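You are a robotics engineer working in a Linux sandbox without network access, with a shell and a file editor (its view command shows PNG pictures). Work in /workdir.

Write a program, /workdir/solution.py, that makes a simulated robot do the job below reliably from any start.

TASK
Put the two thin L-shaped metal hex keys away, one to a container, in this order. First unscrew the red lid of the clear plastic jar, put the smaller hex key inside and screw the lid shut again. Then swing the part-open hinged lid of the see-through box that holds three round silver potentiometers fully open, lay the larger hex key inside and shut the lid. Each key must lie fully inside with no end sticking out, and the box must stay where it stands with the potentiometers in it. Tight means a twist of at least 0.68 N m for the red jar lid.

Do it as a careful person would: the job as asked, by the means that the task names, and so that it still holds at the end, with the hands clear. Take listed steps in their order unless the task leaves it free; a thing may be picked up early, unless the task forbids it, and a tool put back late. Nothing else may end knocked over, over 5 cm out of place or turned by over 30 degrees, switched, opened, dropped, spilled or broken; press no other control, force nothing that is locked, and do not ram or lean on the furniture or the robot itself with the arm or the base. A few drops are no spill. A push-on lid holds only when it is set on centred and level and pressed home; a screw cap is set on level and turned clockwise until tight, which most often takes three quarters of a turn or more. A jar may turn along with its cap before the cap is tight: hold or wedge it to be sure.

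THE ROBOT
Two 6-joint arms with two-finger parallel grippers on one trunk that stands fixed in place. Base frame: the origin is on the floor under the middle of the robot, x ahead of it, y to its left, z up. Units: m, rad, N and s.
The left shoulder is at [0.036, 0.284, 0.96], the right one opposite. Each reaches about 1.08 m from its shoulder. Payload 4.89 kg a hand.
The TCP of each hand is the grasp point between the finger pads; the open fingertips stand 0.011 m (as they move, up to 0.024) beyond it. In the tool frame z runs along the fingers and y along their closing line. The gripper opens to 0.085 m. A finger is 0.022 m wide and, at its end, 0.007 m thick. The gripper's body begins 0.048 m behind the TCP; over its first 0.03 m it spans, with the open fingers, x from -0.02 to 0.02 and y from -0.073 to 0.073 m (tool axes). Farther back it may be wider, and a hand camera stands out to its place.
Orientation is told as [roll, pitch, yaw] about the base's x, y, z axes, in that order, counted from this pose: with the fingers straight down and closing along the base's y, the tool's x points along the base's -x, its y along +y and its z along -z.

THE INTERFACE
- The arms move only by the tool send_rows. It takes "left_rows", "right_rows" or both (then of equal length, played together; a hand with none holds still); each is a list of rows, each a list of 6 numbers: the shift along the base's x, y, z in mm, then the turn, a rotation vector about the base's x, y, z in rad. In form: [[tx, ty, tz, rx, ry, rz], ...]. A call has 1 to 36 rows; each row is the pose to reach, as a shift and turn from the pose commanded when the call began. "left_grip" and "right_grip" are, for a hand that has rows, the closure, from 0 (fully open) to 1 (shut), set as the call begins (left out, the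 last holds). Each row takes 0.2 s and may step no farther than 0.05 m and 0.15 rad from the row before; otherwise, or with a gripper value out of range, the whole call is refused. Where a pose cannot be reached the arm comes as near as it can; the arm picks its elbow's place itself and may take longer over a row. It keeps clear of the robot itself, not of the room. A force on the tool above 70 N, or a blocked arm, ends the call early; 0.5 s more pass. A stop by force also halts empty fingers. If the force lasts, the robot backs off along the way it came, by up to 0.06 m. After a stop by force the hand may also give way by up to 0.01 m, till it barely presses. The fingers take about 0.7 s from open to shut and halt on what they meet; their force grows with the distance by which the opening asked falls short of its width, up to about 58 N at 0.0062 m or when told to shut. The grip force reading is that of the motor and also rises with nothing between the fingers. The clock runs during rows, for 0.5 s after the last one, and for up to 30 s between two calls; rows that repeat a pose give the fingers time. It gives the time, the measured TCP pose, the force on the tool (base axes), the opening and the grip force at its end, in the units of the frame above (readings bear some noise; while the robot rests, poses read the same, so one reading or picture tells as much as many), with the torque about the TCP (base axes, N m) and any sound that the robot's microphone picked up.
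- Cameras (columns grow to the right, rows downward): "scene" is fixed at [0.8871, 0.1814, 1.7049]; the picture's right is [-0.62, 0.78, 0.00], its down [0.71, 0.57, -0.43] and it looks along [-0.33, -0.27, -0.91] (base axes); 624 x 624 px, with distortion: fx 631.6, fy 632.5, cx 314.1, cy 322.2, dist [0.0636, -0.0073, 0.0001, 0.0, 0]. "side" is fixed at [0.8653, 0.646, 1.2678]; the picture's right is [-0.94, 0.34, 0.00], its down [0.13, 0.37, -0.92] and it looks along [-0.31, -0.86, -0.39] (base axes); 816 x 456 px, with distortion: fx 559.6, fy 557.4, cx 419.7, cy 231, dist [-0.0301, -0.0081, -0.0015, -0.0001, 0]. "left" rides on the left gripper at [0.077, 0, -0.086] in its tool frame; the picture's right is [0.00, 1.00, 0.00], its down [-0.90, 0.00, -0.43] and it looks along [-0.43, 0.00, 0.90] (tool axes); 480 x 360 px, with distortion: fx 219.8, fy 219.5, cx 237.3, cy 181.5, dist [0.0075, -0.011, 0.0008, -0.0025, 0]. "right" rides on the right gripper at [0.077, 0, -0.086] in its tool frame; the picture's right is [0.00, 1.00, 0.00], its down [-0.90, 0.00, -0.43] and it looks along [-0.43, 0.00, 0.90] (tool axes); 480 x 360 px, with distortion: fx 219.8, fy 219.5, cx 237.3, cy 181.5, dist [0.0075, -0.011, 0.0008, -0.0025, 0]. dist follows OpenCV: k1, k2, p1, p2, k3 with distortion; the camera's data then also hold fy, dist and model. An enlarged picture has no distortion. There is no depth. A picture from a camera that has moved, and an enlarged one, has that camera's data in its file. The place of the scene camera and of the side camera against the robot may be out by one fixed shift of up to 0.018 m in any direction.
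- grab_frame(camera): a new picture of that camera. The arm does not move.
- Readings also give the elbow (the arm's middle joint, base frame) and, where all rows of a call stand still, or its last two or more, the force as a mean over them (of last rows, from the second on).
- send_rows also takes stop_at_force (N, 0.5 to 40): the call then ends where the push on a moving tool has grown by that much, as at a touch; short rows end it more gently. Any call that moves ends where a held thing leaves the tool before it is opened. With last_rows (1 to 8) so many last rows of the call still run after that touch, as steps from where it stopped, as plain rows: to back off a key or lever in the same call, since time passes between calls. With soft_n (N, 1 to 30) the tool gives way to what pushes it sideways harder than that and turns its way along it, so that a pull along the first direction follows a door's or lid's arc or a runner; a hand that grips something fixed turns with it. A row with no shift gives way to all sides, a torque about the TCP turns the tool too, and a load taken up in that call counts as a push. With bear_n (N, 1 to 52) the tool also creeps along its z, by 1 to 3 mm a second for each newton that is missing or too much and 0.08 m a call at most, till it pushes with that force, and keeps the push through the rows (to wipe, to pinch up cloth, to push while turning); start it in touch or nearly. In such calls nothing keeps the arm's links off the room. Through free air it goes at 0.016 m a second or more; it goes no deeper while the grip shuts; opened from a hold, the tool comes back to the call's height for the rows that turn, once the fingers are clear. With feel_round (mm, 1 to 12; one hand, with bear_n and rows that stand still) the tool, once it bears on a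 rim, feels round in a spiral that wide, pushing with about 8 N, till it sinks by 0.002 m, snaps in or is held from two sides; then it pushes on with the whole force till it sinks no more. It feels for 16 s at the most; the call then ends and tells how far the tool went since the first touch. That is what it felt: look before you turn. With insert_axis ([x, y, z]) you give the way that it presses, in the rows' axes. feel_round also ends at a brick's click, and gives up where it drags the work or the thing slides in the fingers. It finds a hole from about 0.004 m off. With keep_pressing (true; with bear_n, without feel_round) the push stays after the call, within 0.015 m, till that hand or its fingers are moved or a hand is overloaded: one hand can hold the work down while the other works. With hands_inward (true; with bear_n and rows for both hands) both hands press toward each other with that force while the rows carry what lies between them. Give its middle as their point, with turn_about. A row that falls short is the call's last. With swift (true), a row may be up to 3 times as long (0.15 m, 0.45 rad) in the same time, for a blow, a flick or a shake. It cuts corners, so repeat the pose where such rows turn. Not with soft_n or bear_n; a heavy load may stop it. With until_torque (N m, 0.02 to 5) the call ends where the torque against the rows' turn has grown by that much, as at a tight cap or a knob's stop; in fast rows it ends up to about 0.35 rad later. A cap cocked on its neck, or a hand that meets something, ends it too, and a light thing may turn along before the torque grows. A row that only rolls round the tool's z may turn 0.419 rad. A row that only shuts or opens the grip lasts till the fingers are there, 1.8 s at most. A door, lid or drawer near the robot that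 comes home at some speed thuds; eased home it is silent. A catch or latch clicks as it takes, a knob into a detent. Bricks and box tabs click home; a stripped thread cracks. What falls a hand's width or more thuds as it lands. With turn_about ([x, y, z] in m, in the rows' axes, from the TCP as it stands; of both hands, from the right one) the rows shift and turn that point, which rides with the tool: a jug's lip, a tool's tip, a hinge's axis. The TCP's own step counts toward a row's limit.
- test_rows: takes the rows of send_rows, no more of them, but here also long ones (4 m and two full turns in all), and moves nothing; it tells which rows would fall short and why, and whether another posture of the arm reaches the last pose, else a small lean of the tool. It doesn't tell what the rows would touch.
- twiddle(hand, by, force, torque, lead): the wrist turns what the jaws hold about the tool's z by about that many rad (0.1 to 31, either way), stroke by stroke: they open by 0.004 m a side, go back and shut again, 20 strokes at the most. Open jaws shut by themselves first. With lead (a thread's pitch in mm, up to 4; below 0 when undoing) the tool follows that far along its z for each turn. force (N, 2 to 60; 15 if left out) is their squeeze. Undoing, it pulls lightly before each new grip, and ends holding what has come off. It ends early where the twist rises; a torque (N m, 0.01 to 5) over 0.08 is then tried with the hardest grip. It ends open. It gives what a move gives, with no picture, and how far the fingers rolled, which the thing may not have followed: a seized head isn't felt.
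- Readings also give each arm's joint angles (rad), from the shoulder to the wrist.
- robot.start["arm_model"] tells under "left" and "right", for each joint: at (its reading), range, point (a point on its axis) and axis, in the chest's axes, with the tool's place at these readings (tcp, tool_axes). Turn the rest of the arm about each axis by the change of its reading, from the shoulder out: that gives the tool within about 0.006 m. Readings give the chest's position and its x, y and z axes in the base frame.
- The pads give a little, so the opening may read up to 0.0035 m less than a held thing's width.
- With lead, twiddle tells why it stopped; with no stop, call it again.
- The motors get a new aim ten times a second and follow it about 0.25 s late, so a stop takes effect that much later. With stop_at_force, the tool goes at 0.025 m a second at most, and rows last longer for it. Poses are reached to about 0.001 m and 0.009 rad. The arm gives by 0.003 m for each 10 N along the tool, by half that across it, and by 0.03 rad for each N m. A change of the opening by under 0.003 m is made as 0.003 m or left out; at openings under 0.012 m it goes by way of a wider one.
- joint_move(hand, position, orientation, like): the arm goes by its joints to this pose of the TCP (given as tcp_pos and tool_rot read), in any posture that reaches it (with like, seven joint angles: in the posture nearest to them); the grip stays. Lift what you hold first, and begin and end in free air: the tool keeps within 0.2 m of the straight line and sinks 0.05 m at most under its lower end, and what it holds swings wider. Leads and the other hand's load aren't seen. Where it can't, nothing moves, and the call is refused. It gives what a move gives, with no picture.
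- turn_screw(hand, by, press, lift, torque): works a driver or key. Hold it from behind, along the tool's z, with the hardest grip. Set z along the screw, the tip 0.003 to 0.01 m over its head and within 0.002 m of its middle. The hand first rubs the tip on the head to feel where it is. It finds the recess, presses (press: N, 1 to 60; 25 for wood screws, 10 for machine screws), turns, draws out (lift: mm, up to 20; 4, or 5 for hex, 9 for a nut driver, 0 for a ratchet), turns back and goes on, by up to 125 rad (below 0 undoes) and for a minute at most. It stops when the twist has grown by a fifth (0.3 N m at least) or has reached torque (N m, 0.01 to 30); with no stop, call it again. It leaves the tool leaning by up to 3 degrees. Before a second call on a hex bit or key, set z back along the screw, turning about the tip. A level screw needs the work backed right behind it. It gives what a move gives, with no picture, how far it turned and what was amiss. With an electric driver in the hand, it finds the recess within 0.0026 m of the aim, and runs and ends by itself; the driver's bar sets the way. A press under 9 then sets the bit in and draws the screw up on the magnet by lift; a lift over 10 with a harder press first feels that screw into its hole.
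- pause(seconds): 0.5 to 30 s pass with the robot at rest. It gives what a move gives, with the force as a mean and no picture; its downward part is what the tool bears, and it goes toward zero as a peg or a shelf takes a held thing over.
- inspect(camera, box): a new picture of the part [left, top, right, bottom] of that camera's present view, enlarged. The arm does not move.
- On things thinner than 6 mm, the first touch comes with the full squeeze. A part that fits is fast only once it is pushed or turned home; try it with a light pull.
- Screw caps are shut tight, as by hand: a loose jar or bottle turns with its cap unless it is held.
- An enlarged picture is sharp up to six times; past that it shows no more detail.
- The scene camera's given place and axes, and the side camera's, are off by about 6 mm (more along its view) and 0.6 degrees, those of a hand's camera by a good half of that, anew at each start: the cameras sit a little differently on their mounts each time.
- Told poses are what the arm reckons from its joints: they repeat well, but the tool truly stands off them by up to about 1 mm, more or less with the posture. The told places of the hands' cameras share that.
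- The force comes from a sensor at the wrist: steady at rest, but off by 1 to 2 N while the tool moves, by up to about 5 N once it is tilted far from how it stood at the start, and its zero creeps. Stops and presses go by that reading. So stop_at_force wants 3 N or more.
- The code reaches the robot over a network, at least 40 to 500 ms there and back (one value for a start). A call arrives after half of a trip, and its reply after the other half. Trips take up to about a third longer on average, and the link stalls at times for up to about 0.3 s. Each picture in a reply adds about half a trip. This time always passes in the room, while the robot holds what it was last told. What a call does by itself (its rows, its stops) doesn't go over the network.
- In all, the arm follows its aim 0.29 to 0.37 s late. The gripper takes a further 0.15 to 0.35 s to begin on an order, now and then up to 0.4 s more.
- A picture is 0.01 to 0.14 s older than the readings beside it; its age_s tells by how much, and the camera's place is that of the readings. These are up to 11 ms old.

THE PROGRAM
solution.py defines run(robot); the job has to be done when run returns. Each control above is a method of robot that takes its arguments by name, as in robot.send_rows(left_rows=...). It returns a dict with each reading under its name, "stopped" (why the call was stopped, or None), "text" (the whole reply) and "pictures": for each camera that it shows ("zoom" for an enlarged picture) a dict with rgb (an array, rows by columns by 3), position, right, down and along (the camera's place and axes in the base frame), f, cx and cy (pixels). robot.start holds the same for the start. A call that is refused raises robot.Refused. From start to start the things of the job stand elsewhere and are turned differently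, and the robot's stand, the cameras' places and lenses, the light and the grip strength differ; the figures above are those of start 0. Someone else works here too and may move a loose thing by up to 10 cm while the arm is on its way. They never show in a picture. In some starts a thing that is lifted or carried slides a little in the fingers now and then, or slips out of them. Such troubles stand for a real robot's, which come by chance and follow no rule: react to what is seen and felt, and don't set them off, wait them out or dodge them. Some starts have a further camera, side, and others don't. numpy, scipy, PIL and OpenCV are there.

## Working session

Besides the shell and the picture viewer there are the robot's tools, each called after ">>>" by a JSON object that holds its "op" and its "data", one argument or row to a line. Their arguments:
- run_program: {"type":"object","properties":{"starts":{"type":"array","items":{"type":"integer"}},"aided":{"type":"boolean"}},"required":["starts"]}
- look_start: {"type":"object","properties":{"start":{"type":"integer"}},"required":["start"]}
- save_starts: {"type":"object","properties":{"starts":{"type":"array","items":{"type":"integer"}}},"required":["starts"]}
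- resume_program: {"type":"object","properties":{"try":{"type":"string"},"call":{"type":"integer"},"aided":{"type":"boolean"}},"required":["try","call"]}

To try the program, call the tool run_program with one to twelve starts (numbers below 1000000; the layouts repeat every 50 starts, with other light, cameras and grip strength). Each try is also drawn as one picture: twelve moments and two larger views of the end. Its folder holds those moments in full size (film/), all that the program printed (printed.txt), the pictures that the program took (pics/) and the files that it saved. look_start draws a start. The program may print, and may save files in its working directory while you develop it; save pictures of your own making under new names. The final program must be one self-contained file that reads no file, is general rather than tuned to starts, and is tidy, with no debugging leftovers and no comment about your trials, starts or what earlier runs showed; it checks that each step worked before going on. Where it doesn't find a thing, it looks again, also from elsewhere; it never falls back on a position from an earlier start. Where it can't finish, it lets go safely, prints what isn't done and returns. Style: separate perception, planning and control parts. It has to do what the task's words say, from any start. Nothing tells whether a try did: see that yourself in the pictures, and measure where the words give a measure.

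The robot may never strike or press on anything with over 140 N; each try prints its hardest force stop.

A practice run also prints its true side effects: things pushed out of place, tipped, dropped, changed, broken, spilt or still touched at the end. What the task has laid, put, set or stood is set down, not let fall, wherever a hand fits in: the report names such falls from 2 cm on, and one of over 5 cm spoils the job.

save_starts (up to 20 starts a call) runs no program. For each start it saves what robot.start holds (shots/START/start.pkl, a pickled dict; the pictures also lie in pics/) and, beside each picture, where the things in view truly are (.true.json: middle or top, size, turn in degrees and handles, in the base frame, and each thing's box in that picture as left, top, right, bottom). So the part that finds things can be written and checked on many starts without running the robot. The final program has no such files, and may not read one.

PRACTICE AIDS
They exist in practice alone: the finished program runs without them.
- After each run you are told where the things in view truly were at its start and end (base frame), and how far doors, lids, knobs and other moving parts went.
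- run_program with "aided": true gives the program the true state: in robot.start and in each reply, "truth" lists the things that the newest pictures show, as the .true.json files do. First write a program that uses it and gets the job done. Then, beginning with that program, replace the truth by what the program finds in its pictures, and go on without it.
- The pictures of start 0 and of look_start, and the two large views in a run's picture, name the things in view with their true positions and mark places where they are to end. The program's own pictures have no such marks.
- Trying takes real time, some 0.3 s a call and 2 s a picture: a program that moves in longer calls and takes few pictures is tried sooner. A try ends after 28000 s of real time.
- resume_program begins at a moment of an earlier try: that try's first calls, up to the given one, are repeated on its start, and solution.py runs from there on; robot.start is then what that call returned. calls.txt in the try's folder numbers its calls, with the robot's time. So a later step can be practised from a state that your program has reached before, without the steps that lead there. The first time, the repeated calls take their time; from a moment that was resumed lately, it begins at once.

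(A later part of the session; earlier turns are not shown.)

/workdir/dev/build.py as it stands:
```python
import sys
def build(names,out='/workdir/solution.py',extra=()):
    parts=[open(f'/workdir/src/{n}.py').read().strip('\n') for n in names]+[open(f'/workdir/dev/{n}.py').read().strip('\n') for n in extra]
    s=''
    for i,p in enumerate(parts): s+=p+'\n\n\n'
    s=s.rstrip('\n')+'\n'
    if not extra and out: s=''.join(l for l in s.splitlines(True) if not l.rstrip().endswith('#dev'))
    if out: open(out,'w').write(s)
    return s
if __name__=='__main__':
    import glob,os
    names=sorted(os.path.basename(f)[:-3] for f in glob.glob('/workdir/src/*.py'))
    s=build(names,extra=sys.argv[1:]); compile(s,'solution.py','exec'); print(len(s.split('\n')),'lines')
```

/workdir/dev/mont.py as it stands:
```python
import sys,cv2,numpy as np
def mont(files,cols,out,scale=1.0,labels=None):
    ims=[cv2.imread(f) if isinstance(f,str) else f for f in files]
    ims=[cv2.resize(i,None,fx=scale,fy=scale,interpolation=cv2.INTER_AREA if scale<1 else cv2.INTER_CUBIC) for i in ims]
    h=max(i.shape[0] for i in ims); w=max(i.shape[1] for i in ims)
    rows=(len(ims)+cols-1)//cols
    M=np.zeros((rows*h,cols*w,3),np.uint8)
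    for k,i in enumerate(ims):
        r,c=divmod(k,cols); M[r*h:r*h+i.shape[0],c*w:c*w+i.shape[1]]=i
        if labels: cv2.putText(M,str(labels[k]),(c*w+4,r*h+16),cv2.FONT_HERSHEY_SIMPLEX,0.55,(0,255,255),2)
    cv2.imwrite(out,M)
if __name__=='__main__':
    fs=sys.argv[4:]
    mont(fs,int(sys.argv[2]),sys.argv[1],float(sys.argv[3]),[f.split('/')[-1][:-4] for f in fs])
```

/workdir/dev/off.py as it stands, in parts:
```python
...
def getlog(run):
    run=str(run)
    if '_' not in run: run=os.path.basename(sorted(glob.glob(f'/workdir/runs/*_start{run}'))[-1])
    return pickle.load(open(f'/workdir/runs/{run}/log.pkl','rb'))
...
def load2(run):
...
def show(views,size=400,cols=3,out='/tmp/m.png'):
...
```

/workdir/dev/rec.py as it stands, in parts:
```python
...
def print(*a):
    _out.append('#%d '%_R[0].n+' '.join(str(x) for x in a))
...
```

```bash
cd /workdir && cat src/33_keyplans.py src/34_lidplans.py src/40_control.py
```

```text
# ======================================================================================
# Planning: taking a key and letting it go
# ======================================================================================

class Grasp(NamedTuple):
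    """The hand's pose at a key that lies still, and that key in the tool frame once it is pinched."""
    cost: float
    arm: object
    pose: Pose
    opening: float
    held: Key


def margin_cost(margin):
    return np.where(margin > 0, 0.005 / np.maximum(margin, MARGINS[0]), np.inf)


def misses_fingers(points, thick, opening):
    """Do these points of a key, in the tool frame, keep clear of the places where the fingertips come down?"""
    beside, across, beyond = np.abs(points).T
    return ((beside > PAD_HALF_WIDTH + thick / 2 + 0.0035)
            | (abs(across - (opening + PAD_THICKNESS) / 2) > (PAD_THICKNESS + thick) / 2 + 0.0015)
            | (beyond > fingertip(opening) + thick / 2 + 0.002)).all()


def grips(key, opening):
    """(cost, pose, key in the tool frame) of each way to pinch one arm of the key with the fingertips on the bench.

    The hand may lean along that arm, and it may stand askew, as the key turns into line when the fingers shut.
    """
    thick, line, middle = key.size.thick, key.line(), key.middle
    limbs = (0.0, key.size.long), (key.side * KEY_BEND, key.size.short)
    leans, skews = np.radians([0, 8, -8, 16, -16, 24, -24, 32, -32]), np.radians([0, 12, -12, 24, -24])
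    for (angle, reach), lean, skew, flip in itertools.product(limbs, leans, skews, (0, math.pi)):
        way = key.pose.R @ heading(angle)
        axes = hand_axes(bearing(way) + skew + flip, lean, bearing(way) + skew)
        lowest = axes @ [-PAD_HALF_WIDTH * np.sign(axes[2, 0].round(3)), 0, fingertip(thick)]
        for station in np.arange(0.01, reach - 0.002, 0.004):
            contact = key.pose.p + station * way
            pose = Pose(contact - thick / 2 * UP - lowest, axes)
            in_line = Pose(contact + about_z(skew) @ (key.pose.p - contact), about_z(skew) @ key.pose.R)
            held = key._replace(pose=pose.inverse().times(in_line))
            if misses_fingers(pose.local(line), thick, opening) and misses_fingers(held.line(), thick, thick + 0.007):
                overhang = max(0.0, station + PAD_HALF_WIDTH / 2 - reach)
                yield ((lean != 0) + 2 * abs(lean) + 4 * abs(skew) + 40 * apart(contact, middle) + 150 * overhang,
                       pose, held)


def plan_grasps(arms, relief, key):
    """The grasps of a key that are free and within reach, the best first."""
    grasps = []
    for opening, extra in ((0.02, 0.0), (0.013, 0.6)):
        costs, poses, helds = zip(*grips(key, opening))
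        poses, skin = stack(poses), hand_points(opening)
        for arm in arms:
            margin = np.minimum(*(margin_of(arm, relief, poses.shifted(rise * UP), skin) for rise in (0.0, HOVER)))
            total = costs + margin_cost(margin) + extra + 2 * apart(poses.p, arm.chain.base)
            grasps += [Grasp(total[index], arm, poses.pick(index), opening, helds[index])
                       for index in np.flatnonzero(margin)]
    return sorted(grasps, key=lambda grasp: grasp.cost)


def plan_handover(arm, held, taker, relief):
    """The pose in which the arm lays the held key on a free spot, turned so that the taker can get at it."""
    skin, now = hand_points(0.02), arm.pose.times(held.pose)
    spins = bearing(now.R[:, 0]) + np.radians(sorted(range(-180, 180, 20), key=abs))
    keys = stack([Pose(np.zeros(3), about_z(spin)) for spin in spins])
    lay = keys.times(held.pose.inverse())
    lay = lay.shifted(-lay.apply(np.vstack([skin, held.line()]))[0, :, 2].min() * UP)
    take = Pose(0.02 * heading(spins) + fingertip(0) * UP, np.array([hand_axes(spin) for spin in spins]))
    for spot in free_spots(relief, now.p, 0.055):
        angles = taker.chain.solve(take.shifted(spot + 0.08 * UP))[0]
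        handy = (angles[:, 2] > 0.45) & (abs(angles[:, 5]) < 2.4)
        for hand, poses in ((arm, lay), (arm, lay.shifted(2 * HOVER * UP)), (taker, take)):
            if handy.any():
                handy &= margin_of(hand, relief, poses.shifted(spot), skin) == MARGINS[-1]
        if handy.any():
            return lay.pick(handy.argmax()).shifted(spot)
    raise Trouble(f'no free place to lay the {held.size.name} down')


def plan_regrip(arm, held, relief, lid):
    """(pose, grasp): the pose that lays the key on the lid with its long arm sticking out, and a deep grasp of that end.

    Fingers that stand on the bench get hold of a key by their very tips; beside the lid they can reach past it.
    """
    size, opening, options = held.size, 0.016, []
    for way, lean, flip in itertools.product(np.radians(np.arange(-180, 180, 15)), np.radians([40, 32]), (0, math.pi)):
        key = Pose(lid + 0.015 * heading(way) + size.thick / 2 * UP, about_z(way))
        axes = hand_axes(way + flip, lean, way + math.pi)
        end, edge = key.apply([size.long, 0, 0]), lid + LID_RADIUS * heading(way)
        outward, fingers = axes[:, 0] * np.sign(dot(axes[:, 0], heading(way))), axes[:, 2]
        pose = Pose(end - 0.007 * outward, axes).backed(fingertip(size.thick) + 0.0015 - dot(edge - end, fingers))
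        lay = key.times(held.pose.inverse())
        poses = stack([lay, lay.shifted(HOVER * UP), pose, pose.backed(HOVER), pose.shifted(HOVER * UP)])
        cost = (margin_cost(margin_of(arm, relief, poses, hand_points(opening)).min()) - 3 * lean
                + 0.2 * (length(turn_vector(lay.R @ arm.pose.R.T)) + length(turn_vector(axes @ lay.R.T)))
                + 4 * math.exp(-relief.ground.inset(end) / 0.04))
        options.append((lay, Grasp(cost, arm, pose, opening, held._replace(pose=pose.inverse().times(key)))))
    lay, grasp = min(options, key=lambda option: option[1].cost)
    if np.isinf(grasp.cost):
        raise Trouble(f'the {arm.side} hand finds no room at the jar lid')
    return lay, grasp


def release_opening(size):
    return size.thick + 0.006


def plan_into_jar(arm, relief, held, foot):
    """Poses that bring the held key over the jar, through its neck, and on until the knuckles near the rim."""
    options = []
    for yaw in np.radians(np.arange(-180, 180, 15)):
        axes = hand_axes(yaw)
        points = held.line() @ axes.T
        middle, radius = cv2.minEnclosingCircle(np.float32(1000 * points[:, :2]))
        middle, radius = lift(middle, 0.0) / 1000, radius / 1000 + held.size.thick / 2
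        swerve = middle * min(1.0, (JAR_RADIUS - 0.006 - radius) / (length(middle) + 1e-6))
        over = foot - middle + (JAR_HEIGHT + 0.016 - min(points[:, 2].min(), -fingertip(0))) * UP
        through = foot - middle + (RING_HEIGHT - 0.008 + fingertip(0)) * UP
        deep = foot - middle + swerve + (JAR_HEIGHT - 0.042 + fingertip(0)) * UP
        poses = [Pose(place, axes) for place in (over, through, deep)]
        hand = hand_points(arm.opening)
        margin = margin_of(arm, relief, stack(poses), hand[hand[:, 2] < -0.06]).min()
        options.append((margin_cost(margin) + 0.3 * length(turn_vector(axes @ arm.pose.R.T)), poses))
    cost, poses = min(options, key=lambda option: option[0])
    if np.isinf(cost):
        raise Trouble(f'the {arm.side} hand does not get into the jar')
    return poses


def plan_into_box(arm, relief, held, box):
    """Poses that bring the held key over the box, and as low between its walls and knobs as the fingers fit."""
    key_points, hand = held.line(), hand_points(release_opening(held.size))
    fingers, thick = hand[hand[:, 2] > -0.035], held.size.thick
    options = list(itertools.product(np.radians(np.arange(-180, 180, 10)), np.radians([0, 12, -12, 24, -24])))
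    axes = np.array([hand_axes(yaw, lean) for yaw, lean in options])
    shifts = Sheet(-0.6 * BOX_HALF, 0.6 * BOX_HALF, 0.002).points(0.0).reshape(-1, 3)
    poses = Pose((box.pose.apply(shifts)[:, None] - axes @ held.middle).reshape(-1, 3), np.tile(axes, (len(shifts), 1, 1)))
    cost = np.tile(0.6 * abs(np.array(options)[:, 1]), len(shifts))
    clear = np.max([margin * (relief.room(lift(poses.apply(key_points), box.pose.p[2] + SHAFT_HEIGHT + margin), margin) > 0.002)
                    for margin in thick / 2 + np.array([0.002, 0.0035, 0.005])], 0)
    inside = (abs(box.pose.local(poses.apply(key_points))[..., :2]) < BOX_HALF).all((1, 2)) & (clear > 0)
    poses, cost = poses.pick(inside), (cost - 300 * clear)[inside]
    floor = box.pose.p[2] + BOX_WALL + thick
    rise = np.max([-relief.room(poses.apply(fingers), 0.002), -relief.room(poses.apply(key_points), thick),
                   floor - poses.apply(key_points)[..., 2].min(-1)], 0)
    poses, cost = poses.shifted(rise[:, None] * UP), cost + 100 * rise
    for index in np.argsort(cost)[:1000]:
        deep = poses.pick(index)
        over = deep.shifted((box.pose.p[2] + BOX_HEIGHT + 0.012 - deep.apply(np.vstack([key_points, fingers]))[:, 2].min()) * UP)
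        if margin_of(arm, relief, stack([over, deep]), hand[hand[:, 2] <= -0.035]).all():
            return [over, deep]
    raise Trouble(f'the {arm.side} hand does not get into the box')
# ======================================================================================
# Planning: the jar's lid and the box's flap
# ======================================================================================

RUN_UP, STROKE, THREAD_PITCH = 0.07, radians(96), 0.003


class Hold(NamedTuple):
    """One hand holds the jar from the side, pointing along a way, while the other turns the lid from above."""
    holder: object
    turner: object
    way: float
    lean: float

    def holding(self, foot):
        """The holder's pose, as low on the jar as its wrist allows."""
        axes = hand_axes(self.way + math.pi, self.lean, self.way)
        return Pose(foot + (0.008 - (hand_points(FULL_OPENING) @ axes[2]).min()) * UP, axes).backed(0.004)

    def ready(self, foot):
        """Where the holder changes its posture, in free air."""
        return self.holding(foot).backed(0.18).shifted(0.17 * UP)

    def turning(self, top, share):
        """The turner's pose at the lid's top, at a share from 0 to 1 of a stroke that undoes it."""
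        return Pose(top, hand_axes(self.way + (share - 0.5) * STROKE))


def plan_hold(arms, relief, foot):
    skin, options = hand_points(FULL_OPENING), []
    for (holder, turner), swing, lean in itertools.product(itertools.permutations(arms),
                                                           np.radians(np.arange(-40, 61, 10)), np.radians([75, 80])):
        hold = Hold(holder, turner, bearing(foot - holder.chain.base) + swing, lean)
        run_up = stack([hold.holding(foot).backed(way) for way in np.linspace(0, RUN_UP, 6)] + [hold.ready(foot)])
        strokes = stack([hold.turning(foot + (SHUT_JAR_HEIGHT + rise) * UP, share)
                         for rise in (0.0, 0.04) for share in np.linspace(0, 1, 9)])
        margins = margin_of(holder, relief, run_up, skin, flipped=True), margin_of(turner, relief, strokes, skin)
        options.append((sum(margin_cost(margin.min()) for margin in margins) + abs(swing - 0.15) + 4 * lean, hold))
    cost, hold = min(options, key=lambda option: option[0])
    if np.isinf(cost):
        raise Trouble('the hands find no room at the jar')
    return hold


def plan_lid_grip(arm, relief, top, yaw):
    """(cost, pose) of the open hand about a lid with that top, turned as near to a yaw as may be."""
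    swings, skin = np.radians(np.arange(-180, 180, 15)), hand_points(FULL_OPENING)
    poses = stack([Pose(top, hand_axes(yaw + swing)) for swing in swings])
    margin = np.minimum(*(margin_of(arm, relief, poses.shifted(rise * UP), skin) for rise in (0.0, 0.05)))
    cost = margin_cost(margin) + 0.4 * abs(swings)
    return cost.min(), poses.pick(cost.argmin())


def plan_lid_rest(arm, relief, foot):
    """The pose in which the hand lays the lid on a free spot near the jar."""
    for spot in free_spots(relief, foot - 0.05 * heading(0.0), 0.055)[:400]:
        if arm.chain.solve(Pose(spot + 0.16 * UP, hand_axes(0.0)))[0][2] > 0.6:
            cost, pose = plan_lid_grip(arm, relief, spot + LID_HEIGHT * UP, bearing(-arm.pose.R[:, 0]))
            if cost < 1.0:
                return pose
    raise Trouble('no free place for the jar lid')


def flap_push(arms, relief, box, leans, corner_side, corner_path):
    """(arm, poses) that lead a corner of the shut fingertips along a path in the box's frame; it depends on the lean."""
    corner, skin = np.array([corner_side * PAD_HALF_WIDTH, 0, fingertip(0)]), hand_points(0.0)
    for lean, arm in itertools.product(np.radians(leans), sorted(arms, key=lambda arm: apart(arm.chain.base, box.pose.p))):
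        axes = box.pose.R @ hand_axes(0.0, lean)
        poses = [Pose(place - axes @ corner, axes) for place in box.pose.apply(corner_path(lean))]
        if margin_of(arm, relief, stack(poses), skin).all():
            return arm, poses
    raise Trouble('no hand reaches the lid of the box')


def plan_flap_opening(arms, relief, box, beyond):
    """The fingertips come in under the flap, push it back to its stop (or that far beyond) and draw away."""
    first, last = max(box.angle - radians(15), radians(25)), FLAP_OPEN - radians(1.5) + beyond
    arc = [flap_point(angle, 0.052) for angle in np.linspace(first, last, 2 + math.ceil((last - first) / 0.1))]
    entry = np.linspace(arc[0] + (-0.04, 0, 0.013), arc[0], 5)
    exit_ = np.linspace(arc[-1], arc[-1] + (-0.035, 0, 0.03), 5)
    return flap_push(arms, relief, box, (50, 42, 34, 58), -1, lambda lean: np.vstack([entry, arc, exit_]))


def plan_flap_closing(arms, relief, box):
    """The fingertips come down behind the flap and draw it forward, without sliding on it, until it is nearly shut."""
    def corner_path(lean):
        reach, overlap, fingers = FLAP_LENGTH + FLAP_TAB, 0.012, hand_axes(0.0, lean)[:, 2]
        arc = [flap_point(angle, reach) + overlap * fingers if angle > math.pi / 2 - lean else
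               flap_point(angle, reach - overlap) for angle in np.arange(box.angle + radians(10), radians(8), -0.09)]
        return np.vstack([np.linspace(arc[0] + 0.035 * UP, arc[0], 5), arc])

    return flap_push(arms, relief, box, (12, 18, 24, 30, 36, 42), 1, corner_path)
# ======================================================================================
# Control
# ======================================================================================

class Arm:
    """One arm with its gripper."""
    ROWS_A_CALL = 24

    def __init__(self, rig, side):
        self.rig, self.side = rig, side
        self.chain = Chain(rig.readings['arm_model'][side], np.array(rig.readings['chest position']))
        self.flipped = False
        self.load = None

    def _reading(self, name):
        return np.array(self.rig.readings[f'{self.side}_{name}'], float)

    @property
    def pose(self):
        return Pose(self._reading('tcp_pos'),
                    Rotation.from_euler('xyz', self._reading('tool_rot')).as_matrix() @ TOOL_DOWN)

    @property
    def opening(self):
        return float(np.clip(self._reading('width'), 0, FULL_OPENING))

    @property
    def force(self):
        return self._reading('force')

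    @property
    def torque(self):
        return self._reading('ft_torque')

    @property
    def holds_load(self):
        return abs(self.opening - self.load.width) < min(0.005, 0.6 * self.load.width)

    def _send(self, rows, **options):
        return self.rig.call('send_rows', **{f'{self.side}_rows': np.array(rows, float).tolist()}, **options)['stopped']

    def follow(self, poses, **options):
        """Runs through the poses and comes to rest; tells why it was stopped, or None."""
        origin, poses = self.pose, list(poses) + [poses[-1]]
        for first in range(0, len(poses), self.ROWS_A_CALL):
            batch = poses[first:first + self.ROWS_A_CALL]
            stopped = self._send([[*1000 * (pose.p - origin.p), *turn_vector(pose.R @ origin.R.T)] for pose in batch],
                                 **options)
            if stopped:
                return stopped
            origin = batch[-1]
        return None

    def move(self, goal, step=0.02, **options):
        return self.follow(between(self.pose, goal, step), **options)

    def nudge(self, shift=(0, 0, 0), spin=0.0, step=0.002, spin_step=0.12, **options):
        """Shifts, and turns about the vertical, from the pose last commanded; for moves in contact."""
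        count = max(1, math.ceil(max(length(shift) / step, abs(spin) / spin_step)))
        shares = np.minimum(np.arange(1, count + 2) / count, 1)
        return self._send(np.outer(shares, [*1000 * np.array(shift), 0, 0, spin]), **options)

    def touch_down(self, depth, force=4.0):
        """Sinks slowly, by that depth at the most; tells whether it met something."""
        return self.nudge(-depth * UP, stop_at_force=force) is not None

    def feel_round(self, width):
        """Bears down lightly and circles, up to that far, until what the hand holds sinks in."""
        self._send(np.zeros((3, 6)), bear_n=8.0, feel_round=1000 * width)

    def rest(self):
        """Stands still for a moment, which gives the force as a mean."""
        self._send(np.zeros((3, 6)))

    def set_opening(self, opening):
        self._send(np.zeros((1, 6)), **{f'{self.side}_grip': 1 - opening / FULL_OPENING})
        return self.opening

    def change_posture(self, pose, flipped):
        """Goes by the joints to a pose in free air, with the wrist flipped or not."""
        like = self.chain.readings(self.chain.solve(pose, flipped)[0])
        self.rig.call('joint_move', hand=self.side, position=pose.p.tolist(), like=like.tolist(),
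                      orientation=Rotation.from_matrix(pose.R @ TOOL_DOWN).as_euler('xyz').tolist())
        self.flipped = flipped


class Rig:
    """The robot: its two arms, its cameras and its latest readings."""

    def __init__(self, robot):
        self.robot, self.readings = robot, dict(robot.start)
        self.arms = {side: Arm(self, side) for side in ('left', 'right')}
        self.corrections = {camera: Pose(np.zeros(3), np.eye(3)) for camera in robot.start['pictures']}
        self.first_views = {camera: self._view(camera, picture) for camera, picture in robot.start['pictures'].items()}
        self._mounts = {side: arm.pose.inverse().times(self.first_views[side].told) for side, arm in self.arms.items()}

    def call(self, name, **arguments):
        try:
            reply = getattr(self.robot, name)(**arguments)
        except self.robot.Refused as refusal:
            raise Trouble(f'{name} was refused: {refusal}') from refusal
        self.readings.update(reply)
        return reply

    def _view(self, camera, picture):
        if camera not in self.arms:
            return View(camera, picture, self.corrections[camera],
                        [part for arm in self.arms.values() for part in arm_silhouette(arm)])
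        arm = self.arms[camera]
        return View(camera, {**picture, 'position': arm.pose.apply(CAMERA_IN_TOOL)}, self.corrections[camera],
                    [arm.pose.apply(part) for part in hand_silhouette(arm.opening)])

    def picture(self, camera):
        return self._view(camera, self.call('grab_frame', camera=camera)['pictures'][camera])

    def close_up(self, camera, target, reach):
        """An enlarged picture of what lies within reach of the target."""
        lens = self.first_views[camera]
        told = self.arms[camera].pose.times(self._mounts[camera]) if camera in self.arms else lens.told
        local = told.times(self.corrections[camera]).local(target)
        half = np.clip(reach * lens.focal[0] / local[2], lens.size.min() / 12, lens.size.min() / 2 - 1)
        middle = np.clip(lens.pixels(local), half, lens.size - half)
        box = [int(edge) for edge in (*middle - half, *middle + half)]
        return self._view(camera, self.call('inspect', camera=camera, box=box)['pictures']['zoom'])
```

```bash
cd /workdir && cat src/41_mover.py src/42_skills.py src/50_lookout.py
```

```text
class Mover:
    """Takes the hands about on free ways, one at a time: the other is parked, unless it holds the jar."""

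    def __init__(self, rig, layout):
        self.arms, self.layout = list(rig.arms.values()), layout

    def relief(self, *without, arm=None):
        return self.layout.relief(without, [other for other in self.arms if other.flipped and other is not arm])

    @property
    def free_arms(self):
        return [arm for arm in self.arms if not arm.flipped]

    def parked(self, arm):
        return length(arm.pose.p - park_pose(arm).p) < 0.01

    def _travel(self, arm, goal):
        if length(arm.pose.p - goal.p) < 0.002 and length(turn_vector(arm.pose.R @ goal.R.T)) < 0.015:
            return
        plan = plan_carry if arm.load else plan_route
        stopped = arm.follow(plan(arm, self.relief(arm=arm), goal))
        if stopped or length(arm.pose.p - goal.p) > 0.005:
            raise Trouble(f'the {arm.side} hand did not get to {goal.p.round(3)}: {stopped}')

    def park(self, but=None):
        for arm in self.free_arms:
            if arm is not but and not self.parked(arm):
                self._travel(arm, park_pose(arm))

    def go(self, arm, goal):
        self.park(but=arm)
        self._travel(arm, goal)

    def _change_posture(self, arm, change, pose):
        """Makes a change of posture at the pose or, if the joints find no way there, farther from the bench."""
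        self.park()
        for back in (0.0, 0.09, 0.18):
            try:
                return change(Pose(lift(pose.backed(back).p, pose.p[2]), pose.R))
            except Trouble:
                continue
        raise Trouble(f'the {arm.side} wrist does not turn over')

    def flip(self, arm, ready):
        """Turns the arm's wrist over, to reach in from the side."""
        self._change_posture(arm, lambda pose: arm.change_posture(pose, True), ready)

    def unflip(self, arm):
        """Lets go of the jar, draws back and parks."""
        def leave_by(pose):
            arm.move(pose, 0.035)
            arm.change_posture(park_pose(arm), False)

        self.park()
        if apart(arm.pose.p, self.layout.jar) < RUN_UP - 0.005:
            arm.set_opening(FULL_OPENING)
            arm.move(arm.pose.backed(RUN_UP), 0.012)
        back, level = arm.pose.backed(0.12 if arm.pose.p[2] < self.layout.ground.height + 0.1 else 0.0), 0.25
        self._change_posture(arm, leave_by, Pose(lift(back.p, self.layout.ground.height + level), back.R))
# ======================================================================================
# Control: work in contact
# ======================================================================================

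TIGHTEN_TO = 1.0


def grip_across(arm, width, name):
    if abs(arm.set_opening(0.0) - width) > 0.005:
        arm.set_opening(FULL_OPENING)
        raise Trouble(f'the {arm.side} hand did not get hold of the {name}')


def lift_off(arm, load):
    """Lifts what the fingers have gripped, and makes sure that it has come along."""
    arm.load = load
    arm.nudge(HOVER * UP, step=0.006)
    if not arm.holds_load:
        raise Trouble(f'the {load.name} is not in the {arm.side} hand')


def come_down(arm, pose):
    """Takes the open fingers straight down about a thing."""
    if arm.move(pose, 0.006, stop_at_force=5.0):
        raise Trouble(f'the {arm.side} hand met something on its way down')


def unscrew(arm):
    """Turns the lid stroke by stroke until a light pull takes it off; the hand begins open, about the lid."""
    rise = THREAD_PITCH * STROKE / math.tau * UP
    for stroke_count in range(1, 10):
        grip_across(arm, 2 * LID_RADIUS, 'jar lid')
        if arm.nudge(rise, STROKE):
            raise Trouble('the jar lid does not turn')
        if stroke_count >= 4:
            level = arm.pose
            if not arm.nudge(0.014 * UP, stop_at_force=6.0):
                return
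            arm.move(level, 0.002)
        arm.set_opening(FULL_OPENING)
        arm.nudge(spin=-STROKE, spin_step=0.3)
    raise Trouble('the jar lid does not come off')


def seat_lid(arm, seated):
    """Sets the lid on the neck from just above the rim; where it catches on the rim, it feels round for the way in."""
    arm.touch_down(arm.pose.p[2] - seated + 0.006)
    if arm.pose.p[2] > seated + 0.006:
        arm.feel_round(0.005)
    if abs(arm.pose.p[2] - seated) > 0.006:
        raise Trouble('the lid does not sit on the jar')


def screw_on(arm, start):
    """Turns the seated lid down, stroke by stroke from the start pose, until it binds."""
    sink = -THREAD_PITCH * STROKE / math.tau * UP
    for count in range(9):
        arm.set_opening(FULL_OPENING)
        arm.follow(between(arm.pose, start.shifted(min(count, 3) * sink), 0.003, 0.14))
        grip_across(arm, 2 * LID_RADIUS, 'jar lid')
        if arm.nudge(sink, -STROKE, spin_step=0.1, until_torque=0.5):
            print('bound in stroke', count)  #dev
            if count == 0:
                raise Trouble('the jar lid sits askew')
            return
    raise Trouble('the jar lid does not get tight')


def tighten(arm):
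    """Goes on in small turns until the wrist, at rest, reads a twist well above the one asked; tells that twist."""
    arm.set_opening(FULL_OPENING)
    arm.rest()
    zero, twist = arm.torque[2], 0.0
    grip_across(arm, 2 * LID_RADIUS, 'jar lid')
    for _ in range(15):
        arm.nudge(spin=-0.035)
        twist = arm.torque[2] - zero
        if twist > TIGHTEN_TO:
            return twist
    raise Trouble(f'the jar lid takes a twist of only {twist:.2f} N m')


def set_down(arm, pose):
    """Lowers the load at the pose until it is borne, and lets go."""
    if arm.move(pose.shifted(0.007 * UP), 0.008) or not arm.touch_down(0.016) or not arm.holds_load:
        raise Trouble(f'the {arm.load.name} was not set down')
    arm.set_opening(0.02 if arm.load.key else FULL_OPENING)


def take_key(grasp):
    key = grasp.held
    grasp.arm.set_opening(0.0)
    lift_off(grasp.arm, Load(key.size.name, key.size.thick, key.line(), key))


def pinch(grasp):
    """Sets the fingertips down either side of a key, and takes it."""
    grasp.arm.move(grasp.pose.shifted(0.007 * UP), 0.008)
    grasp.arm.touch_down(0.014)
    grasp.arm.nudge(0.0005 * UP)
    take_key(grasp)


def take_by_the_end(grasp):
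    """Slides the fingers about the end of a key that sticks out into the air, and takes it."""
    grasp.arm.move(grasp.pose, 0.004, stop_at_force=4.0)
    take_key(grasp)


def let_in(arm, poses):
    """Takes the key down along the poses, lets it go at the last, or at a touch just before, and comes back."""
    size = arm.load.key.size
    for pose in poses[1:]:
        if arm.move(pose, 0.004, stop_at_force=4.0):
            arm.nudge(0.003 * UP)
            break
    arrived = arm.holds_load and arm.pose.p[2] < poses[-1].p[2] + 0.007
    if arrived:
        arm.set_opening(release_opening(size))
        arm.load = None
    arm.move(poses[0].shifted(0.01 * UP), 0.01)
    if not arrived:
        raise Trouble(f'the {size.name} did not go in as planned')
# ======================================================================================
# Looking: perception and control together
# ======================================================================================

def survey(rig):
    """Shows the bench to the hands' cameras from high up, corrects all cameras by it, and gives the ground."""
    for arm in rig.arms.values():
        arm.set_opening(0.02)
        arm.follow(thinned(sweep(arm, park_pose(arm)), 0.04))
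    scene, views = rig.picture('scene'), []
    for arm in rig.arms.values():
        for pose in survey_poses(arm):
            arm.follow(thinned(sweep(arm, pose), 0.04))
            views.append(rig.picture(arm.side))
        arm.follow(thinned(sweep(arm, park_pose(arm)), 0.04))
    corrections, height = calibrate(views, scene, guess_bench_height(*views[:2]))
    rig.corrections.update(corrections)
    return Ground([views[first:first + 2] for first in (0, 3, 5, 8)], height)


class Snapshot(NamedTuple):
    """A close view of a place, and how the hand stood for it."""
    view: View
    target: np.ndarray
    reach: float
    pose: Pose
    opening: float


class Lookout:
    """Finds the things of the job and keeps the layout up to date."""
    TILE_REACH, TILE_PITCH = 0.17, 0.22

    def __init__(self, rig, mover, layout):
        self.rig, self.mover, self.layout = rig, mover, layout
        ground = layout.ground
        row = lift(np.column_stack([np.zeros(4), self.TILE_PITCH * (np.arange(4) - 1.7)]), ground.height)
        self.tiles = row + np.outer(0.13 - ground.inset(row), heading(0.0))
        self.arm, self.latest = None, None

    def _scene_views(self):
        self.mover.park()
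        return [(tile, self.rig.close_up('scene', tile, self.TILE_REACH)) for tile in self.tiles]

    def _hand_views(self):
        arms = (self._face(tile, 0.24) for tile in self.tiles)
        return [(tile, self.rig.close_up(arm.side, tile, self.TILE_REACH)) for tile, arm in zip(self.tiles, arms) if arm]

    def _spots(self, sight, views):
        """The likeliest places of a thing, by wide views."""
        found = [spot for middle, view in views
                 for spot in sight.spot(view, Sheet.around(middle, self.TILE_REACH, 0.001), self.layout)]
        places = [place for _, place in sorted(found, key=lambda spot: -spot[0])]
        return [place for count, place in enumerate(places)
                if all(apart(place, other) > 0.015 for other in places[:count])][:3]

    def _face(self, target, distance, swing=0.0):
        """Takes a hand to where its camera has a good view of the target; tells which arm, or None."""
        relief, options = self.mover.relief(), []
        for arm in self.mover.free_arms:
            cost, pose = plan_vantage(arm, relief, target, distance, swing)
            options.append((cost + 3 * apart(target, arm.chain.base) + 0.4 * self.mover.parked(arm), arm, pose))
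        cost, arm, pose = min(options, key=lambda option: option[0])
        if np.isinf(cost):
            return None
        self.mover.go(arm, pose)
        return arm

    def glance(self, arm, sight, place):
        """What the hand's camera shows at a place from where the hand is."""
        place = lift(place, self.layout.ground.height)
        target = place + sight.height * UP
        view = self.rig.close_up(arm.side, target, sight.reach)
        self.arm, self.latest = arm, Snapshot(view, target, sight.reach, arm.pose, arm.opening)
        return sight.measure(view, place, self.layout)

    def _look_at(self, sight, places, swing=0.0):
        for place in places:
            arm = self._face(lift(place, self.layout.ground.height + sight.height), sight.distance, swing)
            found = arm and self.glance(arm, sight, place)
            if found:
                return found
        return None

    def _look_near(self, sight, last):
        """Looks where the thing last was, and then round about that place."""
        def places():
            yield last
            if self.arm:
                yield from self._spots(sight, [(last, self.rig.close_up(self.arm.side, last, self.TILE_REACH))])[:2]

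        return self._look_at(sight, places())

    def _find(self, sight, last):
        """Looks near the last known place, then all over the bench with the fixed camera and with the hands'."""
        found = last is not None and self._look_near(sight, last)
        for views, swing in ((self._scene_views, 1.2), (self._hand_views, -1.2)):
            found = found or self._look_at(sight, self._spots(sight, views()), swing)
        if not found:
            raise Missing(f'the {sight.name} is not to be seen')
        return found

    def jar(self, guess=None):
        layout = self.layout
        centre, covered = self._find(JAR, guess if layout.jar is None else layout.jar)
        layout.jar = lift(centre, layout.ground.height)
        layout.lid = centre if covered else None if layout.jar_covered else layout.lid

    def loose_lid(self):
        self.layout.lid = self._find(LOOSE_LID, self.layout.lid).centre

    def box(self, guess=None):
        layout = self.layout
        layout.box = self._find(BOX, layout.box.pose.p if layout.box else guess)

    def key(self, size, guess=None):
        keys = self.layout.keys
        keys[size] = self._find(KeySight(size), keys[size].middle if size in keys else guess)
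        return keys[size]

    def key_is_near_its_place(self, size):
        keys = self.layout.keys
        found = self._look_near(KeySight(size), keys[size].middle)
        keys[size] = found or keys[size]
        return bool(found)

    def key_is_anywhere(self, size):
        try:
            return bool(self.key(size))
        except Missing:
            return False

    def everything(self):
        overview = self._scene_views()

        def guess(sight):
            return next(iter(self._spots(sight, overview)), None)

        jar, box = guess(JAR), guess(BOX)
        for place, radius in ((jar, 0.06), (box, 0.08)):
            if place is not None:
                self.layout.ground.strike(place, radius)
        self.jar(jar)
        self.box(box)
        for size in (LARGE_KEY, SMALL_KEY):
            self.key(size, guess(KeySight(size)))

    def seems_moved(self, arm, top):
        """A quick look at the lid or the jar's ring, through the hand's camera or else through the fixed one."""
        verdicts = (still_there(self.rig.close_up(camera, top, JAR.reach), top) for camera in (arm.side, 'scene'))
        return next((not there for there in verdicts if there is not None), False)

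    def mind_the_jar(self, arm):
        """Makes sure, before a hand goes low, that nobody has put the jar into its way."""
        before = self.layout.jar
        if self.seems_moved(arm, self.layout.jar_top):
            print('jar seems moved')  #dev
            self.jar()
            if apart(before, self.layout.jar) > 0.004:
                raise Trouble('the jar has been moved')

    def shows_something_new(self, before, pose, half):
        """Takes a snapshot once more: has something come into the level rectangle about the pose?"""
        arm = self.rig.arms[before.view.camera]
        self.mover.go(arm, before.pose)
        arm.set_opening(before.opening)
        area = changed_area(before.view, self.rig.close_up(arm.side, before.target, before.reach), pose, half)
        print('changed', round(1e6 * area))  #dev
        return area > 8e-5
```

```bash
cd /workdir && for s in 1 3 4 9 10; do echo "== $s"; cat runs/022_start$s/out.txt; done; ls runs/022_start2; cat dev/tr.py; cat dev/off.py
```

```text
== 1
#41 Done: find the things.
#49 holder sees [-3.1  1.1 89. ]
#87 Done: open the jar.
#98 hover look 2.0 2.9
#129 changed 427
#129 Done: put the small key into the jar.
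#136 holder sees [-3.7  1.8 69. ]
#163 bound in stroke 2
#179 Done: screw the jar shut.
#181 flap 48.5
#187 flap 120.0
#187 Done: open the box.
#196 hover look 3.0 2.11
#203 Trouble with "lay the large key into the box": the right hand did not get to [ 0.857 -0.028  0.938]: stopped in row 13 (right hand): the held thing left the tool; the commanded pose is now the measured one.
#218 hover look 1.3 2.7
#232 changed 342
#232 Done: lay the large key into the box.
#233 flap 120.0
#238 pressed at 0.03812015091205434
#241 flap 0.0
#241 Done: shut the box.
#243 Done: draw the hands back.
== 3
#41 Done: find the things.
#49 holder sees [-2.7  0.3 89. ]
#87 Done: open the jar.
#99 hover look 3.3 4.55
#128 changed 521
#128 Done: put the small key into the jar.
#135 holder sees [-3.   0.9 69. ]
#162 bound in stroke 2
#179 Done: screw the jar shut.
#181 flap 48.7
#190 flap 120.0
#190 Done: open the box.
#198 hover look 0.8 1.97
#211 changed 493
#211 Done: lay the large key into the box.
#212 flap 120.0
#217 pressed at 0.038178812813685736
#220 flap 4.5
#220 Done: shut the box.
#222 Done: draw the hands back.
== 4
#42 Done: find the things.
#51 holder sees [-1.7  0.6 89. ]
#89 Done: open the jar.
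#103 hover look 3.4 3.24
#132 changed 364
#132 Done: put the small key into the jar.
#139 holder sees [-2.7  1.  69. ]
#167 bound in stroke 2
#184 Done: screw the jar shut.
#186 flap 48.6
#192 flap 119.8
#192 Done: open the box.
#202 hover look 1.0 1.99
#218 changed 515
#218 Done: lay the large key into the box.
#219 flap 120.0
#224 pressed at 0.03897195902127415
#227 flap 0.0
#227 Done: shut the box.
#228 Done: draw the hands back.
== 9
#44 Done: find the things.
#52 holder sees [-3.3  2.  89. ]
#89 Done: open the jar.
#99 hover look 2.8 2.02
#107 Trouble with "put the small key into the jar": the right hand did not get to [ 0.843 -0.355  0.918]: stopped in row 9 (right hand): the held thing left the tool; the commanded pose is now the measured one.
#122 hover look 1.6 2.13
#151 changed 429
#151 Done: put the small key into the jar.
#158 holder sees [-4.3  2.3 69. ]
#185 bound in stroke 2
#202 Done: screw the jar shut.
#204 flap 48.8
#213 flap 120.0
#213 Done: open the box.
#222 hover look 4.9 2.18
#236 changed 607
#236 Done: lay the large key into the box.
#237 flap 120.0
#242 pressed at 0.038525597960041846
#245 flap 2.5
#245 Done: shut the box.
#247 Done: draw the hands back.
== 10
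#44 Done: find the things.
#54 holder sees [-4.   1.9 89. ]
#92 Done: open the jar.
#103 hover look 0.5 5.66
#133 changed 500
#133 Done: put the small key into the jar.
#140 holder sees [-4.6  2.1 69. ]
#168 bound in stroke 2
#185 Done: screw the jar shut.
#187 flap 48.6
#196 flap 120.0
#196 Done: open the box.
#205 hover look 1.7 4.45
#219 changed 600
#219 Done: lay the large key into the box.
#220 flap 120.0
#225 pressed at 0.0377776473125081
#228 flap 2.0
#228 Done: shut the box.
#230 Done: draw the hands back.
calls.txt
film
film.png
log.pkl
out.txt
pics
printed.txt
solution.py
# usage: tr.py run first last  -> compact trace of calls
import sys,pickle,glob,os,numpy as np
run=sys.argv[1]
if '_' not in run: run=os.path.basename(sorted(glob.glob(f'/workdir/runs/*_start{run}'))[-1])
log,ex=pickle.load(open(f'/workdir/runs/{run}/log.pkl','rb'))
a,b=(int(sys.argv[2]),int(sys.argv[3])) if len(sys.argv)>3 else (0,10**6)
short={'plastic jar':'J','red jar lid':'L','small hex key':'s','large hex key':'K','clear parts box':'B','clear box lid':'F'}
def tv(t): return (t['now'],) if 'now' in t else (*[round(1000*x) for x in t['centre']],t.get('yaw'),t.get('tilt'))
prev={}; side='left'
for e in log:
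    ch=''
    for n,k in short.items():
        if n in e['truth']:
            v=tv(e['truth'][n])
            if k in prev and prev[k]!=v: ch+=f' {k}{v}'.replace(', ',',')
            prev[k]=v
    if not a<=e['call']<=b: continue
    kw=dict(e['kw']); st=e['state']
    for s in('left','right'):
        if s+'_rows' in kw or kw.get('hand')==s: side=s
    n=kw.pop(side+'_rows',(0,))[0]; [kw.pop(k,None) for k in('box','like','position','orientation','hand')]
    tag='/'.join(x for x in e['tag'].split('/') if x not in('follow','_travel','_find','nudge','move','close_up','attempt'))[-46:]
    o=f"{e['call']} {tag} "
    if e['name'] in('inspect','grab_frame'): o+='PIC '+kw['camera']
    elif e['name']!='start':
        o+=f"{side[0]}{n} {[round(1000*x,1) for x in st[side+'_tcp_pos']]} y{np.degrees(st[side+'_tool_rot'][2]):.0f} w{1000*st[side+'_width']:.1f}".replace(', ',',')
        F=st[side+'_force']; T=st[side+'_ft_torque']
        if np.linalg.norm(F)>2.5: o+=f' F{[round(x) for x in F]}'.replace(', ',',')
        if abs(T[2])>0.1: o+=f' T{T[2]:.2f}'
        if st.get('stopped'): o+=' STOP '+st['stopped'][:40]
        o+=''.join(' ['+l[:60]+']' for l in e.get('text','').split('\n') if any(w in l for w in ('sound','heard','click','thud','crack')))
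    if len(sys.argv)>3 or ch or 'STOP' in o or '[s' in o: print(o+ch)
import sys,glob,os,pickle,time
sys.path.insert(0,'/workdir/dev')
from build import build
from mont import mont
_names=sorted(os.path.basename(f)[:-3] for f in glob.glob('/workdir/src/*.py'))
open('/tmp/sol_off.py','w').write(build(_names,out=None))
exec(compile(open('/tmp/sol_off.py').read(),'/tmp/sol_off.py','exec'))
np.set_printoptions(precision=4,suppress=True,linewidth=200)
IDENT=Pose(np.zeros(3),np.eye(3))
def load(run,corr=None):
    log=pickle.load(open(f'/workdir/runs/{run}/log.pkl','rb')); out=[]
    for e in log:
        for c,p in e['pictures'].items():
            if 'rgb' not in p: continue
            cam=e['kw'].get('camera',c); st=e['state']; hand=(); tool=None
            if cam in('left','right'):
                tool=Pose(np.array(st[cam+'_tcp_pos']),Rotation.from_euler('xyz',st[cam+'_tool_rot']).as_matrix()@TOOL_DOWN)
                hand=[tool.apply(x) for x in hand_silhouette(max(0,st[cam+'_width']))]
                p={**p,'position':tool.apply(CAMERA_IN_TOOL)}
            v=View(cam,p,(corr or {}).get(cam,IDENT),hand); v.tag=e['tag'] or 'start'; v.truth=e['truth']; v.call=e['call']; v.tool=tool; v.state=st
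            out.append(v)
    return out
def bgr(a): return np.ascontiguousarray(np.clip(a,0,255).astype(np.uint8)[...,::-1])
def topview(a): return np.ascontiguousarray(a[::-1,::-1])
RUNS12=[f'012_start{s}' for s in (8,10,22,26,43,47,15,48,36,11,17,25)]
RUNS13=[f'013_start{s}' for s in (3,27,33,20,42,45)]
def getlog(run):
    run=str(run)
    if '_' not in run: run=os.path.basename(sorted(glob.glob(f'/workdir/runs/*_start{run}'))[-1])
    return pickle.load(open(f'/workdir/runs/{run}/log.pkl','rb'))
def toolpose(st,side): return Pose(np.array(st[side+'_tcp_pos']),Rotation.from_euler('xyz',st[side+'_tool_rot']).as_matrix()@TOOL_DOWN)
def load2(run):
    log,ex=getlog(run); out={}; corr={c:Pose(*v) for c,v in ex.get('corr',{}).items()}
    for e in log:
        for c,p in e['pictures'].items():
            cam=e['kw'].get('camera',c); st=e['state']; hand=(); tool=None; p={**p,'rgb':cv2.imdecode(p['rgb'],1)}
            if cam in('left','right'):
                tool=toolpose(st,cam); hand=[tool.apply(x) for x in hand_silhouette(max(0,st[cam+'_width']))]
                p={**p,'position':tool.apply(CAMERA_IN_TOOL)}
            v=View(cam,p,corr.get(cam,IDENT),hand); v.tag=e['tag']; v.truth=e['truth']; v.call=e['call']; v.tool=tool; v.state=st
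            out[e['call'] or cam]=v
    L=None
    if 'ground' in ex:
        g=Ground.__new__(Ground); g.__dict__.update(ex['ground']); g.height=float(g.height); g.sheet=Sheet(*WORK_AREA,0.004); L=Layout(g)
    return out,L
def show(views,size=400,cols=3,out='/tmp/m.png'):
    ims=[]
    for v in views:
        im=bgr(v.rgb) if hasattr(v,'rgb') else v
        im=cv2.resize(im,(size,size),interpolation=cv2.INTER_AREA)
        if hasattr(v,'call'): cv2.putText(im,f'{v.call} {v.camera}',(5,18),0,0.6,(255,0,0),2)
        ims.append(im)
    while len(ims)%cols: ims.append(ims[0]*0)
    cv2.imwrite(out,np.vstack([np.hstack(ims[i:i+cols]) for i in range(0,len(ims),cols)]))
def boxviews():
    out=[]
    for d,h,a in pickle.load(open('/tmp/boxviews.pkl','rb')):
        v=View.__new__(View); v.__dict__.update(d); v.told=Pose(*v.told); v.correction=Pose(*v.correction); out.append((v,h,a))
    return out
```

```bash
cd /workdir && python dev/tr.py 022_start2 186 226
```

```text
186 eve/box_is_open/box/_look_near/_look_at/glance PIC left
187 /stow_large_key/box/_look_near/_look_at/glance PIC left
188 key/fetch_key/key/_look_near/_look_at/_face/go l10 [743.6,-119.6,982.0] y-39 w0.0
189 e_key/fetch_key/key/_look_near/_look_at/glance PIC left
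190 key/fetch_key/pick_up/mind_the_jar/seems_moved PIC left
191 key/fetch_key/pick_up/mind_the_jar/seems_moved PIC scene
192 e/stow_large_key/fetch_key/pick_up/set_opening l1 [743.6,-119.5,982.2] y-39 w20.0
193 achieve/stow_large_key/fetch_key/pick_up/go l7 [698.1,-77.8,935.3] y-31 w20.0
194 chieve/stow_large_key/fetch_key/pick_up/glance PIC left
195 h_key/pick_up/key/_look_near/_look_at/_face/go l7 [743.5,-120.6,982.5] y-38 w20.0
196 tch_key/pick_up/key/_look_near/_look_at/glance PIC left
197 achieve/stow_large_key/fetch_key/pick_up/go l7 [697.8,-77.5,910.7] y-31 w20.0
198 achieve/stow_large_key/fetch_key/pick_up/pinch l4 [697.7,-79.0,891.3] y-31 w20.0
199 w_large_key/fetch_key/pick_up/pinch/touch_down l8 [697.6,-78.9,884.2] y-31 w20.0 STOP stopped in row 7 (left hand): the force 
200 achieve/stow_large_key/fetch_key/pick_up/pinch l2 [697.6,-78.9,884.2] y-31 w20.0
201 y/fetch_key/pick_up/pinch/take_key/set_opening l1 [697.6,-78.9,884.3] y-31 w4.3 K(691,-85,862,1.0,0)
202 _key/fetch_key/pick_up/pinch/take_key/lift_off l6 [697.6,-78.9,909.2] y-31 w4.3 K(691,-85,887,1.0,0)
203 achieve/stow_large_key/go l24 [778.3,2.6,937.2] y62 w4.3 K(785,-3,915,93.0,0)
204 achieve/stow_large_key/go l8 [796.2,19.3,937.2] y77 w0.0 STOP stopped in row 4 (left hand): the held t K(781,22,879,45.0,79)
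205 achieve/recover/free_hand/rest l3 [796.1,19.1,937.3] y77 w0.0
206 achieve/recover/free_hand l5 [795.9,19.0,977.0] y77 w0.0
207 is_near_its_place/_look_near/_look_at/_face/go l23 [830.6,3.7,993.2] y-28 w0.0
208 y_is_near_its_place/_look_near/_look_at/glance PIC left
209 y_is_near_its_place/_look_near/_look_at/places PIC left
210 is_near_its_place/_look_near/_look_at/_face/go l6 [832.1,53.0,992.4] y-25 w0.0
211 y_is_near_its_place/_look_near/_look_at/glance PIC left
212 key_is_stowed/key_is_in/shows_something_new/go l6 [850.4,14.5,1030.2] y-27 w0.0
213 owed/key_is_in/shows_something_new/set_opening l1 [850.5,14.7,1030.4] y-27 w0.0
214 ge_key_is_stowed/key_is_in/shows_something_new PIC left
215 e/box_is_shut/box/_look_near/_look_at/_face/go l5 [849.8,17.0,1030.1] y-27 w0.0
216 eve/box_is_shut/box/_look_near/_look_at/glance PIC left
217 achieve/shut_box/push_flap/set_opening l1 [849.8,17.0,1030.1] y-27 w0.0
218 achieve/shut_box/push_flap/go l9 [902.6,29.7,1000.1] y-1 w0.0
219 achieve/shut_box/push_flap l24 [808.1,30.8,953.4] y-1 w0.0 F(30.4,)
220 achieve/shut_box/push_flap l5 [800.7,30.8,935.6] y-1 w0.0 F(10.2,)
221 achieve/shut_box/touch_down l11 [800.5,30.7,931.2] y-1 w0.0 STOP stopped in row 5 (left hand): the force  K(780,22,879,39.0,81) F(6.1,)
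222 achieve/shut_box l5 [800.4,30.7,970.9] y-1 w0.0 K(780,23,879,39.0,81) F(6.3,)
223 e/box_is_shut/box/_look_near/_look_at/_face/go l9 [849.8,16.5,1030.6] y-27 w0.0
224 eve/box_is_shut/box/_look_near/_look_at/glance PIC left
225 achieve/shut_box/push_flap/set_opening l1 [849.8,16.6,1030.6] y-27 w0.0
226 achieve/shut_box/push_flap/go l9 [803.2,29.8,974.4] y-0 w0.0
```

```bash
cd /workdir && python - <<'E'
exec(open('dev/off.py').read())
V,L=load2('022_start2')
show([V[c] for c in (187,208,211,214,216,224)],500,3)
log,ex=getlog('022_start2')
print(log[0]['truth'].keys())
for e in log:
    if e['call'] in (187,214): print({k:(v.get('centre'),v.get('size'),v.get('yaw'),v.get('tilt')) for k,v in e['truth'].items()})
E
```

```text
dict_keys(['plastic jar', 'small hex key', 'clear box lid', 'large hex key', 'clear parts box'])
{'plastic jar': ([0.82, -0.172, 0.903], [0.08, 0.08, 0.086], -92.0, 0), 'small hex key': ([0.835, -0.18, 0.866], [0.035, 0.04, 0.004], 120.0, 0), 'clear box lid': ([0.868, 0.03, 0.925], None, None, None), 'large hex key': ([0.691, -0.086, 0.862], [0.053, 0.054, 0.004], 3.0, 0), 'clear parts box': ([0.82, 0.03, 0.878], [0.105, 0.062, 0.036], -90.0, 0), 'long clamp head': ([0.611, 0.62, 0.947], None, None, None), 'long clamp jaw': ([0.596, 0.631, 0.911], None, None, None), 'vice jaw': ([0.621, 0.42, 0.812], None, None, None), 'tape hook': ([0.743, 0.353, 0.872], None, None, None), 'tester switch': ([0.939, 0.096, 0.88], None, None, None), 'small tape measure': ([0.765, 0.384, 0.873], [0.06, 0.056, 0.026], -90.0, 0), 'router switch': ([0.986, -0.08, 0.989], None, None, None), 'red jar lid': ([0.82, -0.172, 0.941], [0.074, 0.073, 0.018], 31.0, 0), 'router battery': ([1.025, -0.08, 1.05], [0.05, 0.07, 0.04], -90.0, 0), 'router motor': ([1.025, -0.08, 0.961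], None, None, None), 'coil tester': ([0.99, 0.14, 0.881], [0.124, 0.09, 0.042], -90.0, 0), 'beige wood': ([1.01, -0.292, 0.891], None, None, None), 'router bit': ([1.025, -0.08, 0.902], None, None, None), 'cordless plunge router': ([1.025, -0.08, 0.92], [0.112, 0.112, 0.12], -90.0, 0), 'white spare pickup': ([0.995, 0.015, 0.87], [0.092, 0.03, 0.02], -3.0, 0), 'ash practice blank': ([1.01, -0.3, 0.879], [0.19, 0.14, 0.038], -90.0, 0), 'maple brace': ([0.993, -0.48, 0.869], [0.028, 0.105, 0.018], -90.0, 0), 'mahogany brace': ([0.998, -0.535, 0.869], [0.028, 0.105, 0.018], -90.0, 0), 'maple chip': ([0.925, -0.59, 0.865], [0.039, 0.017, 0.011], -71.0, 0), 'cream spare pickup': ([0.995, 0.055, 0.87], [0.092, 0.03, 0.02], 2.0, 0)}
{'plastic jar': ([0.82, -0.172, 0.903], [0.08, 0.08, 0.086], -92.0, 0), 'small hex key': ([0.835, -0.18, 0.866], [0.035, 0.04, 0.004], 120.0, 0), 'clear box lid': ([0.868, 0.03, 0.925], None, None, None), 'large hex key': ([0.781, 0.022, 0.879], [0.053, 0.054, 0.004], 45.0, 79), 'clear parts box': ([0.82, 0.03, 0.878], [0.105, 0.062, 0.036], -90.0, 0), 'long clamp head': ([0.611, 0.62, 0.947], None, None, None), 'long clamp jaw': ([0.596, 0.631, 0.911], None, None, None), 'vice jaw': ([0.621, 0.42, 0.812], None, None, None), 'tape hook': ([0.743, 0.353, 0.872], None, None, None), 'tester switch': ([0.939, 0.096, 0.88], None, None, None), 'small tape measure': ([0.765, 0.384, 0.873], [0.06, 0.056, 0.026], -90.0, 0), 'router switch': ([0.986, -0.08, 0.989], None, None, None), 'red jar lid': ([0.82, -0.172, 0.941], [0.074, 0.073, 0.018], 31.0, 0), 'router battery': ([1.025, -0.08, 1.05], [0.05, 0.07, 0.04], -90.0, 0), 'router motor': ([1.025, -0.08, 0.961], None, None, None), 'coil tester': ([0.99, 0.14, 0.881], [0.124, 0.09, 0.042], -90.0, 0), 'beige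 wood': ([1.01, -0.292, 0.891], None, None, None), 'router bit': ([1.025, -0.08, 0.902], None, None, None), 'cordless plunge router': ([1.025, -0.08, 0.92], [0.112, 0.112, 0.12], -90.0, 0), 'white spare pickup': ([0.995, 0.015, 0.87], [0.092, 0.03, 0.02], -3.0, 0), 'ash practice blank': ([1.01, -0.3, 0.879], [0.19, 0.14, 0.038], -90.0, 0), 'maple brace': ([0.993, -0.48, 0.869], [0.028, 0.105, 0.018], -90.0, 0), 'mahogany brace': ([0.998, -0.535, 0.869], [0.028, 0.105, 0.018], -90.0, 0), 'maple chip': ([0.925, -0.59, 0.865], [0.039, 0.017, 0.011], -71.0, 0), 'cream spare pickup': ([0.995, 0.055, 0.87], [0.092, 0.03, 0.02], 2.0, 0)}
```

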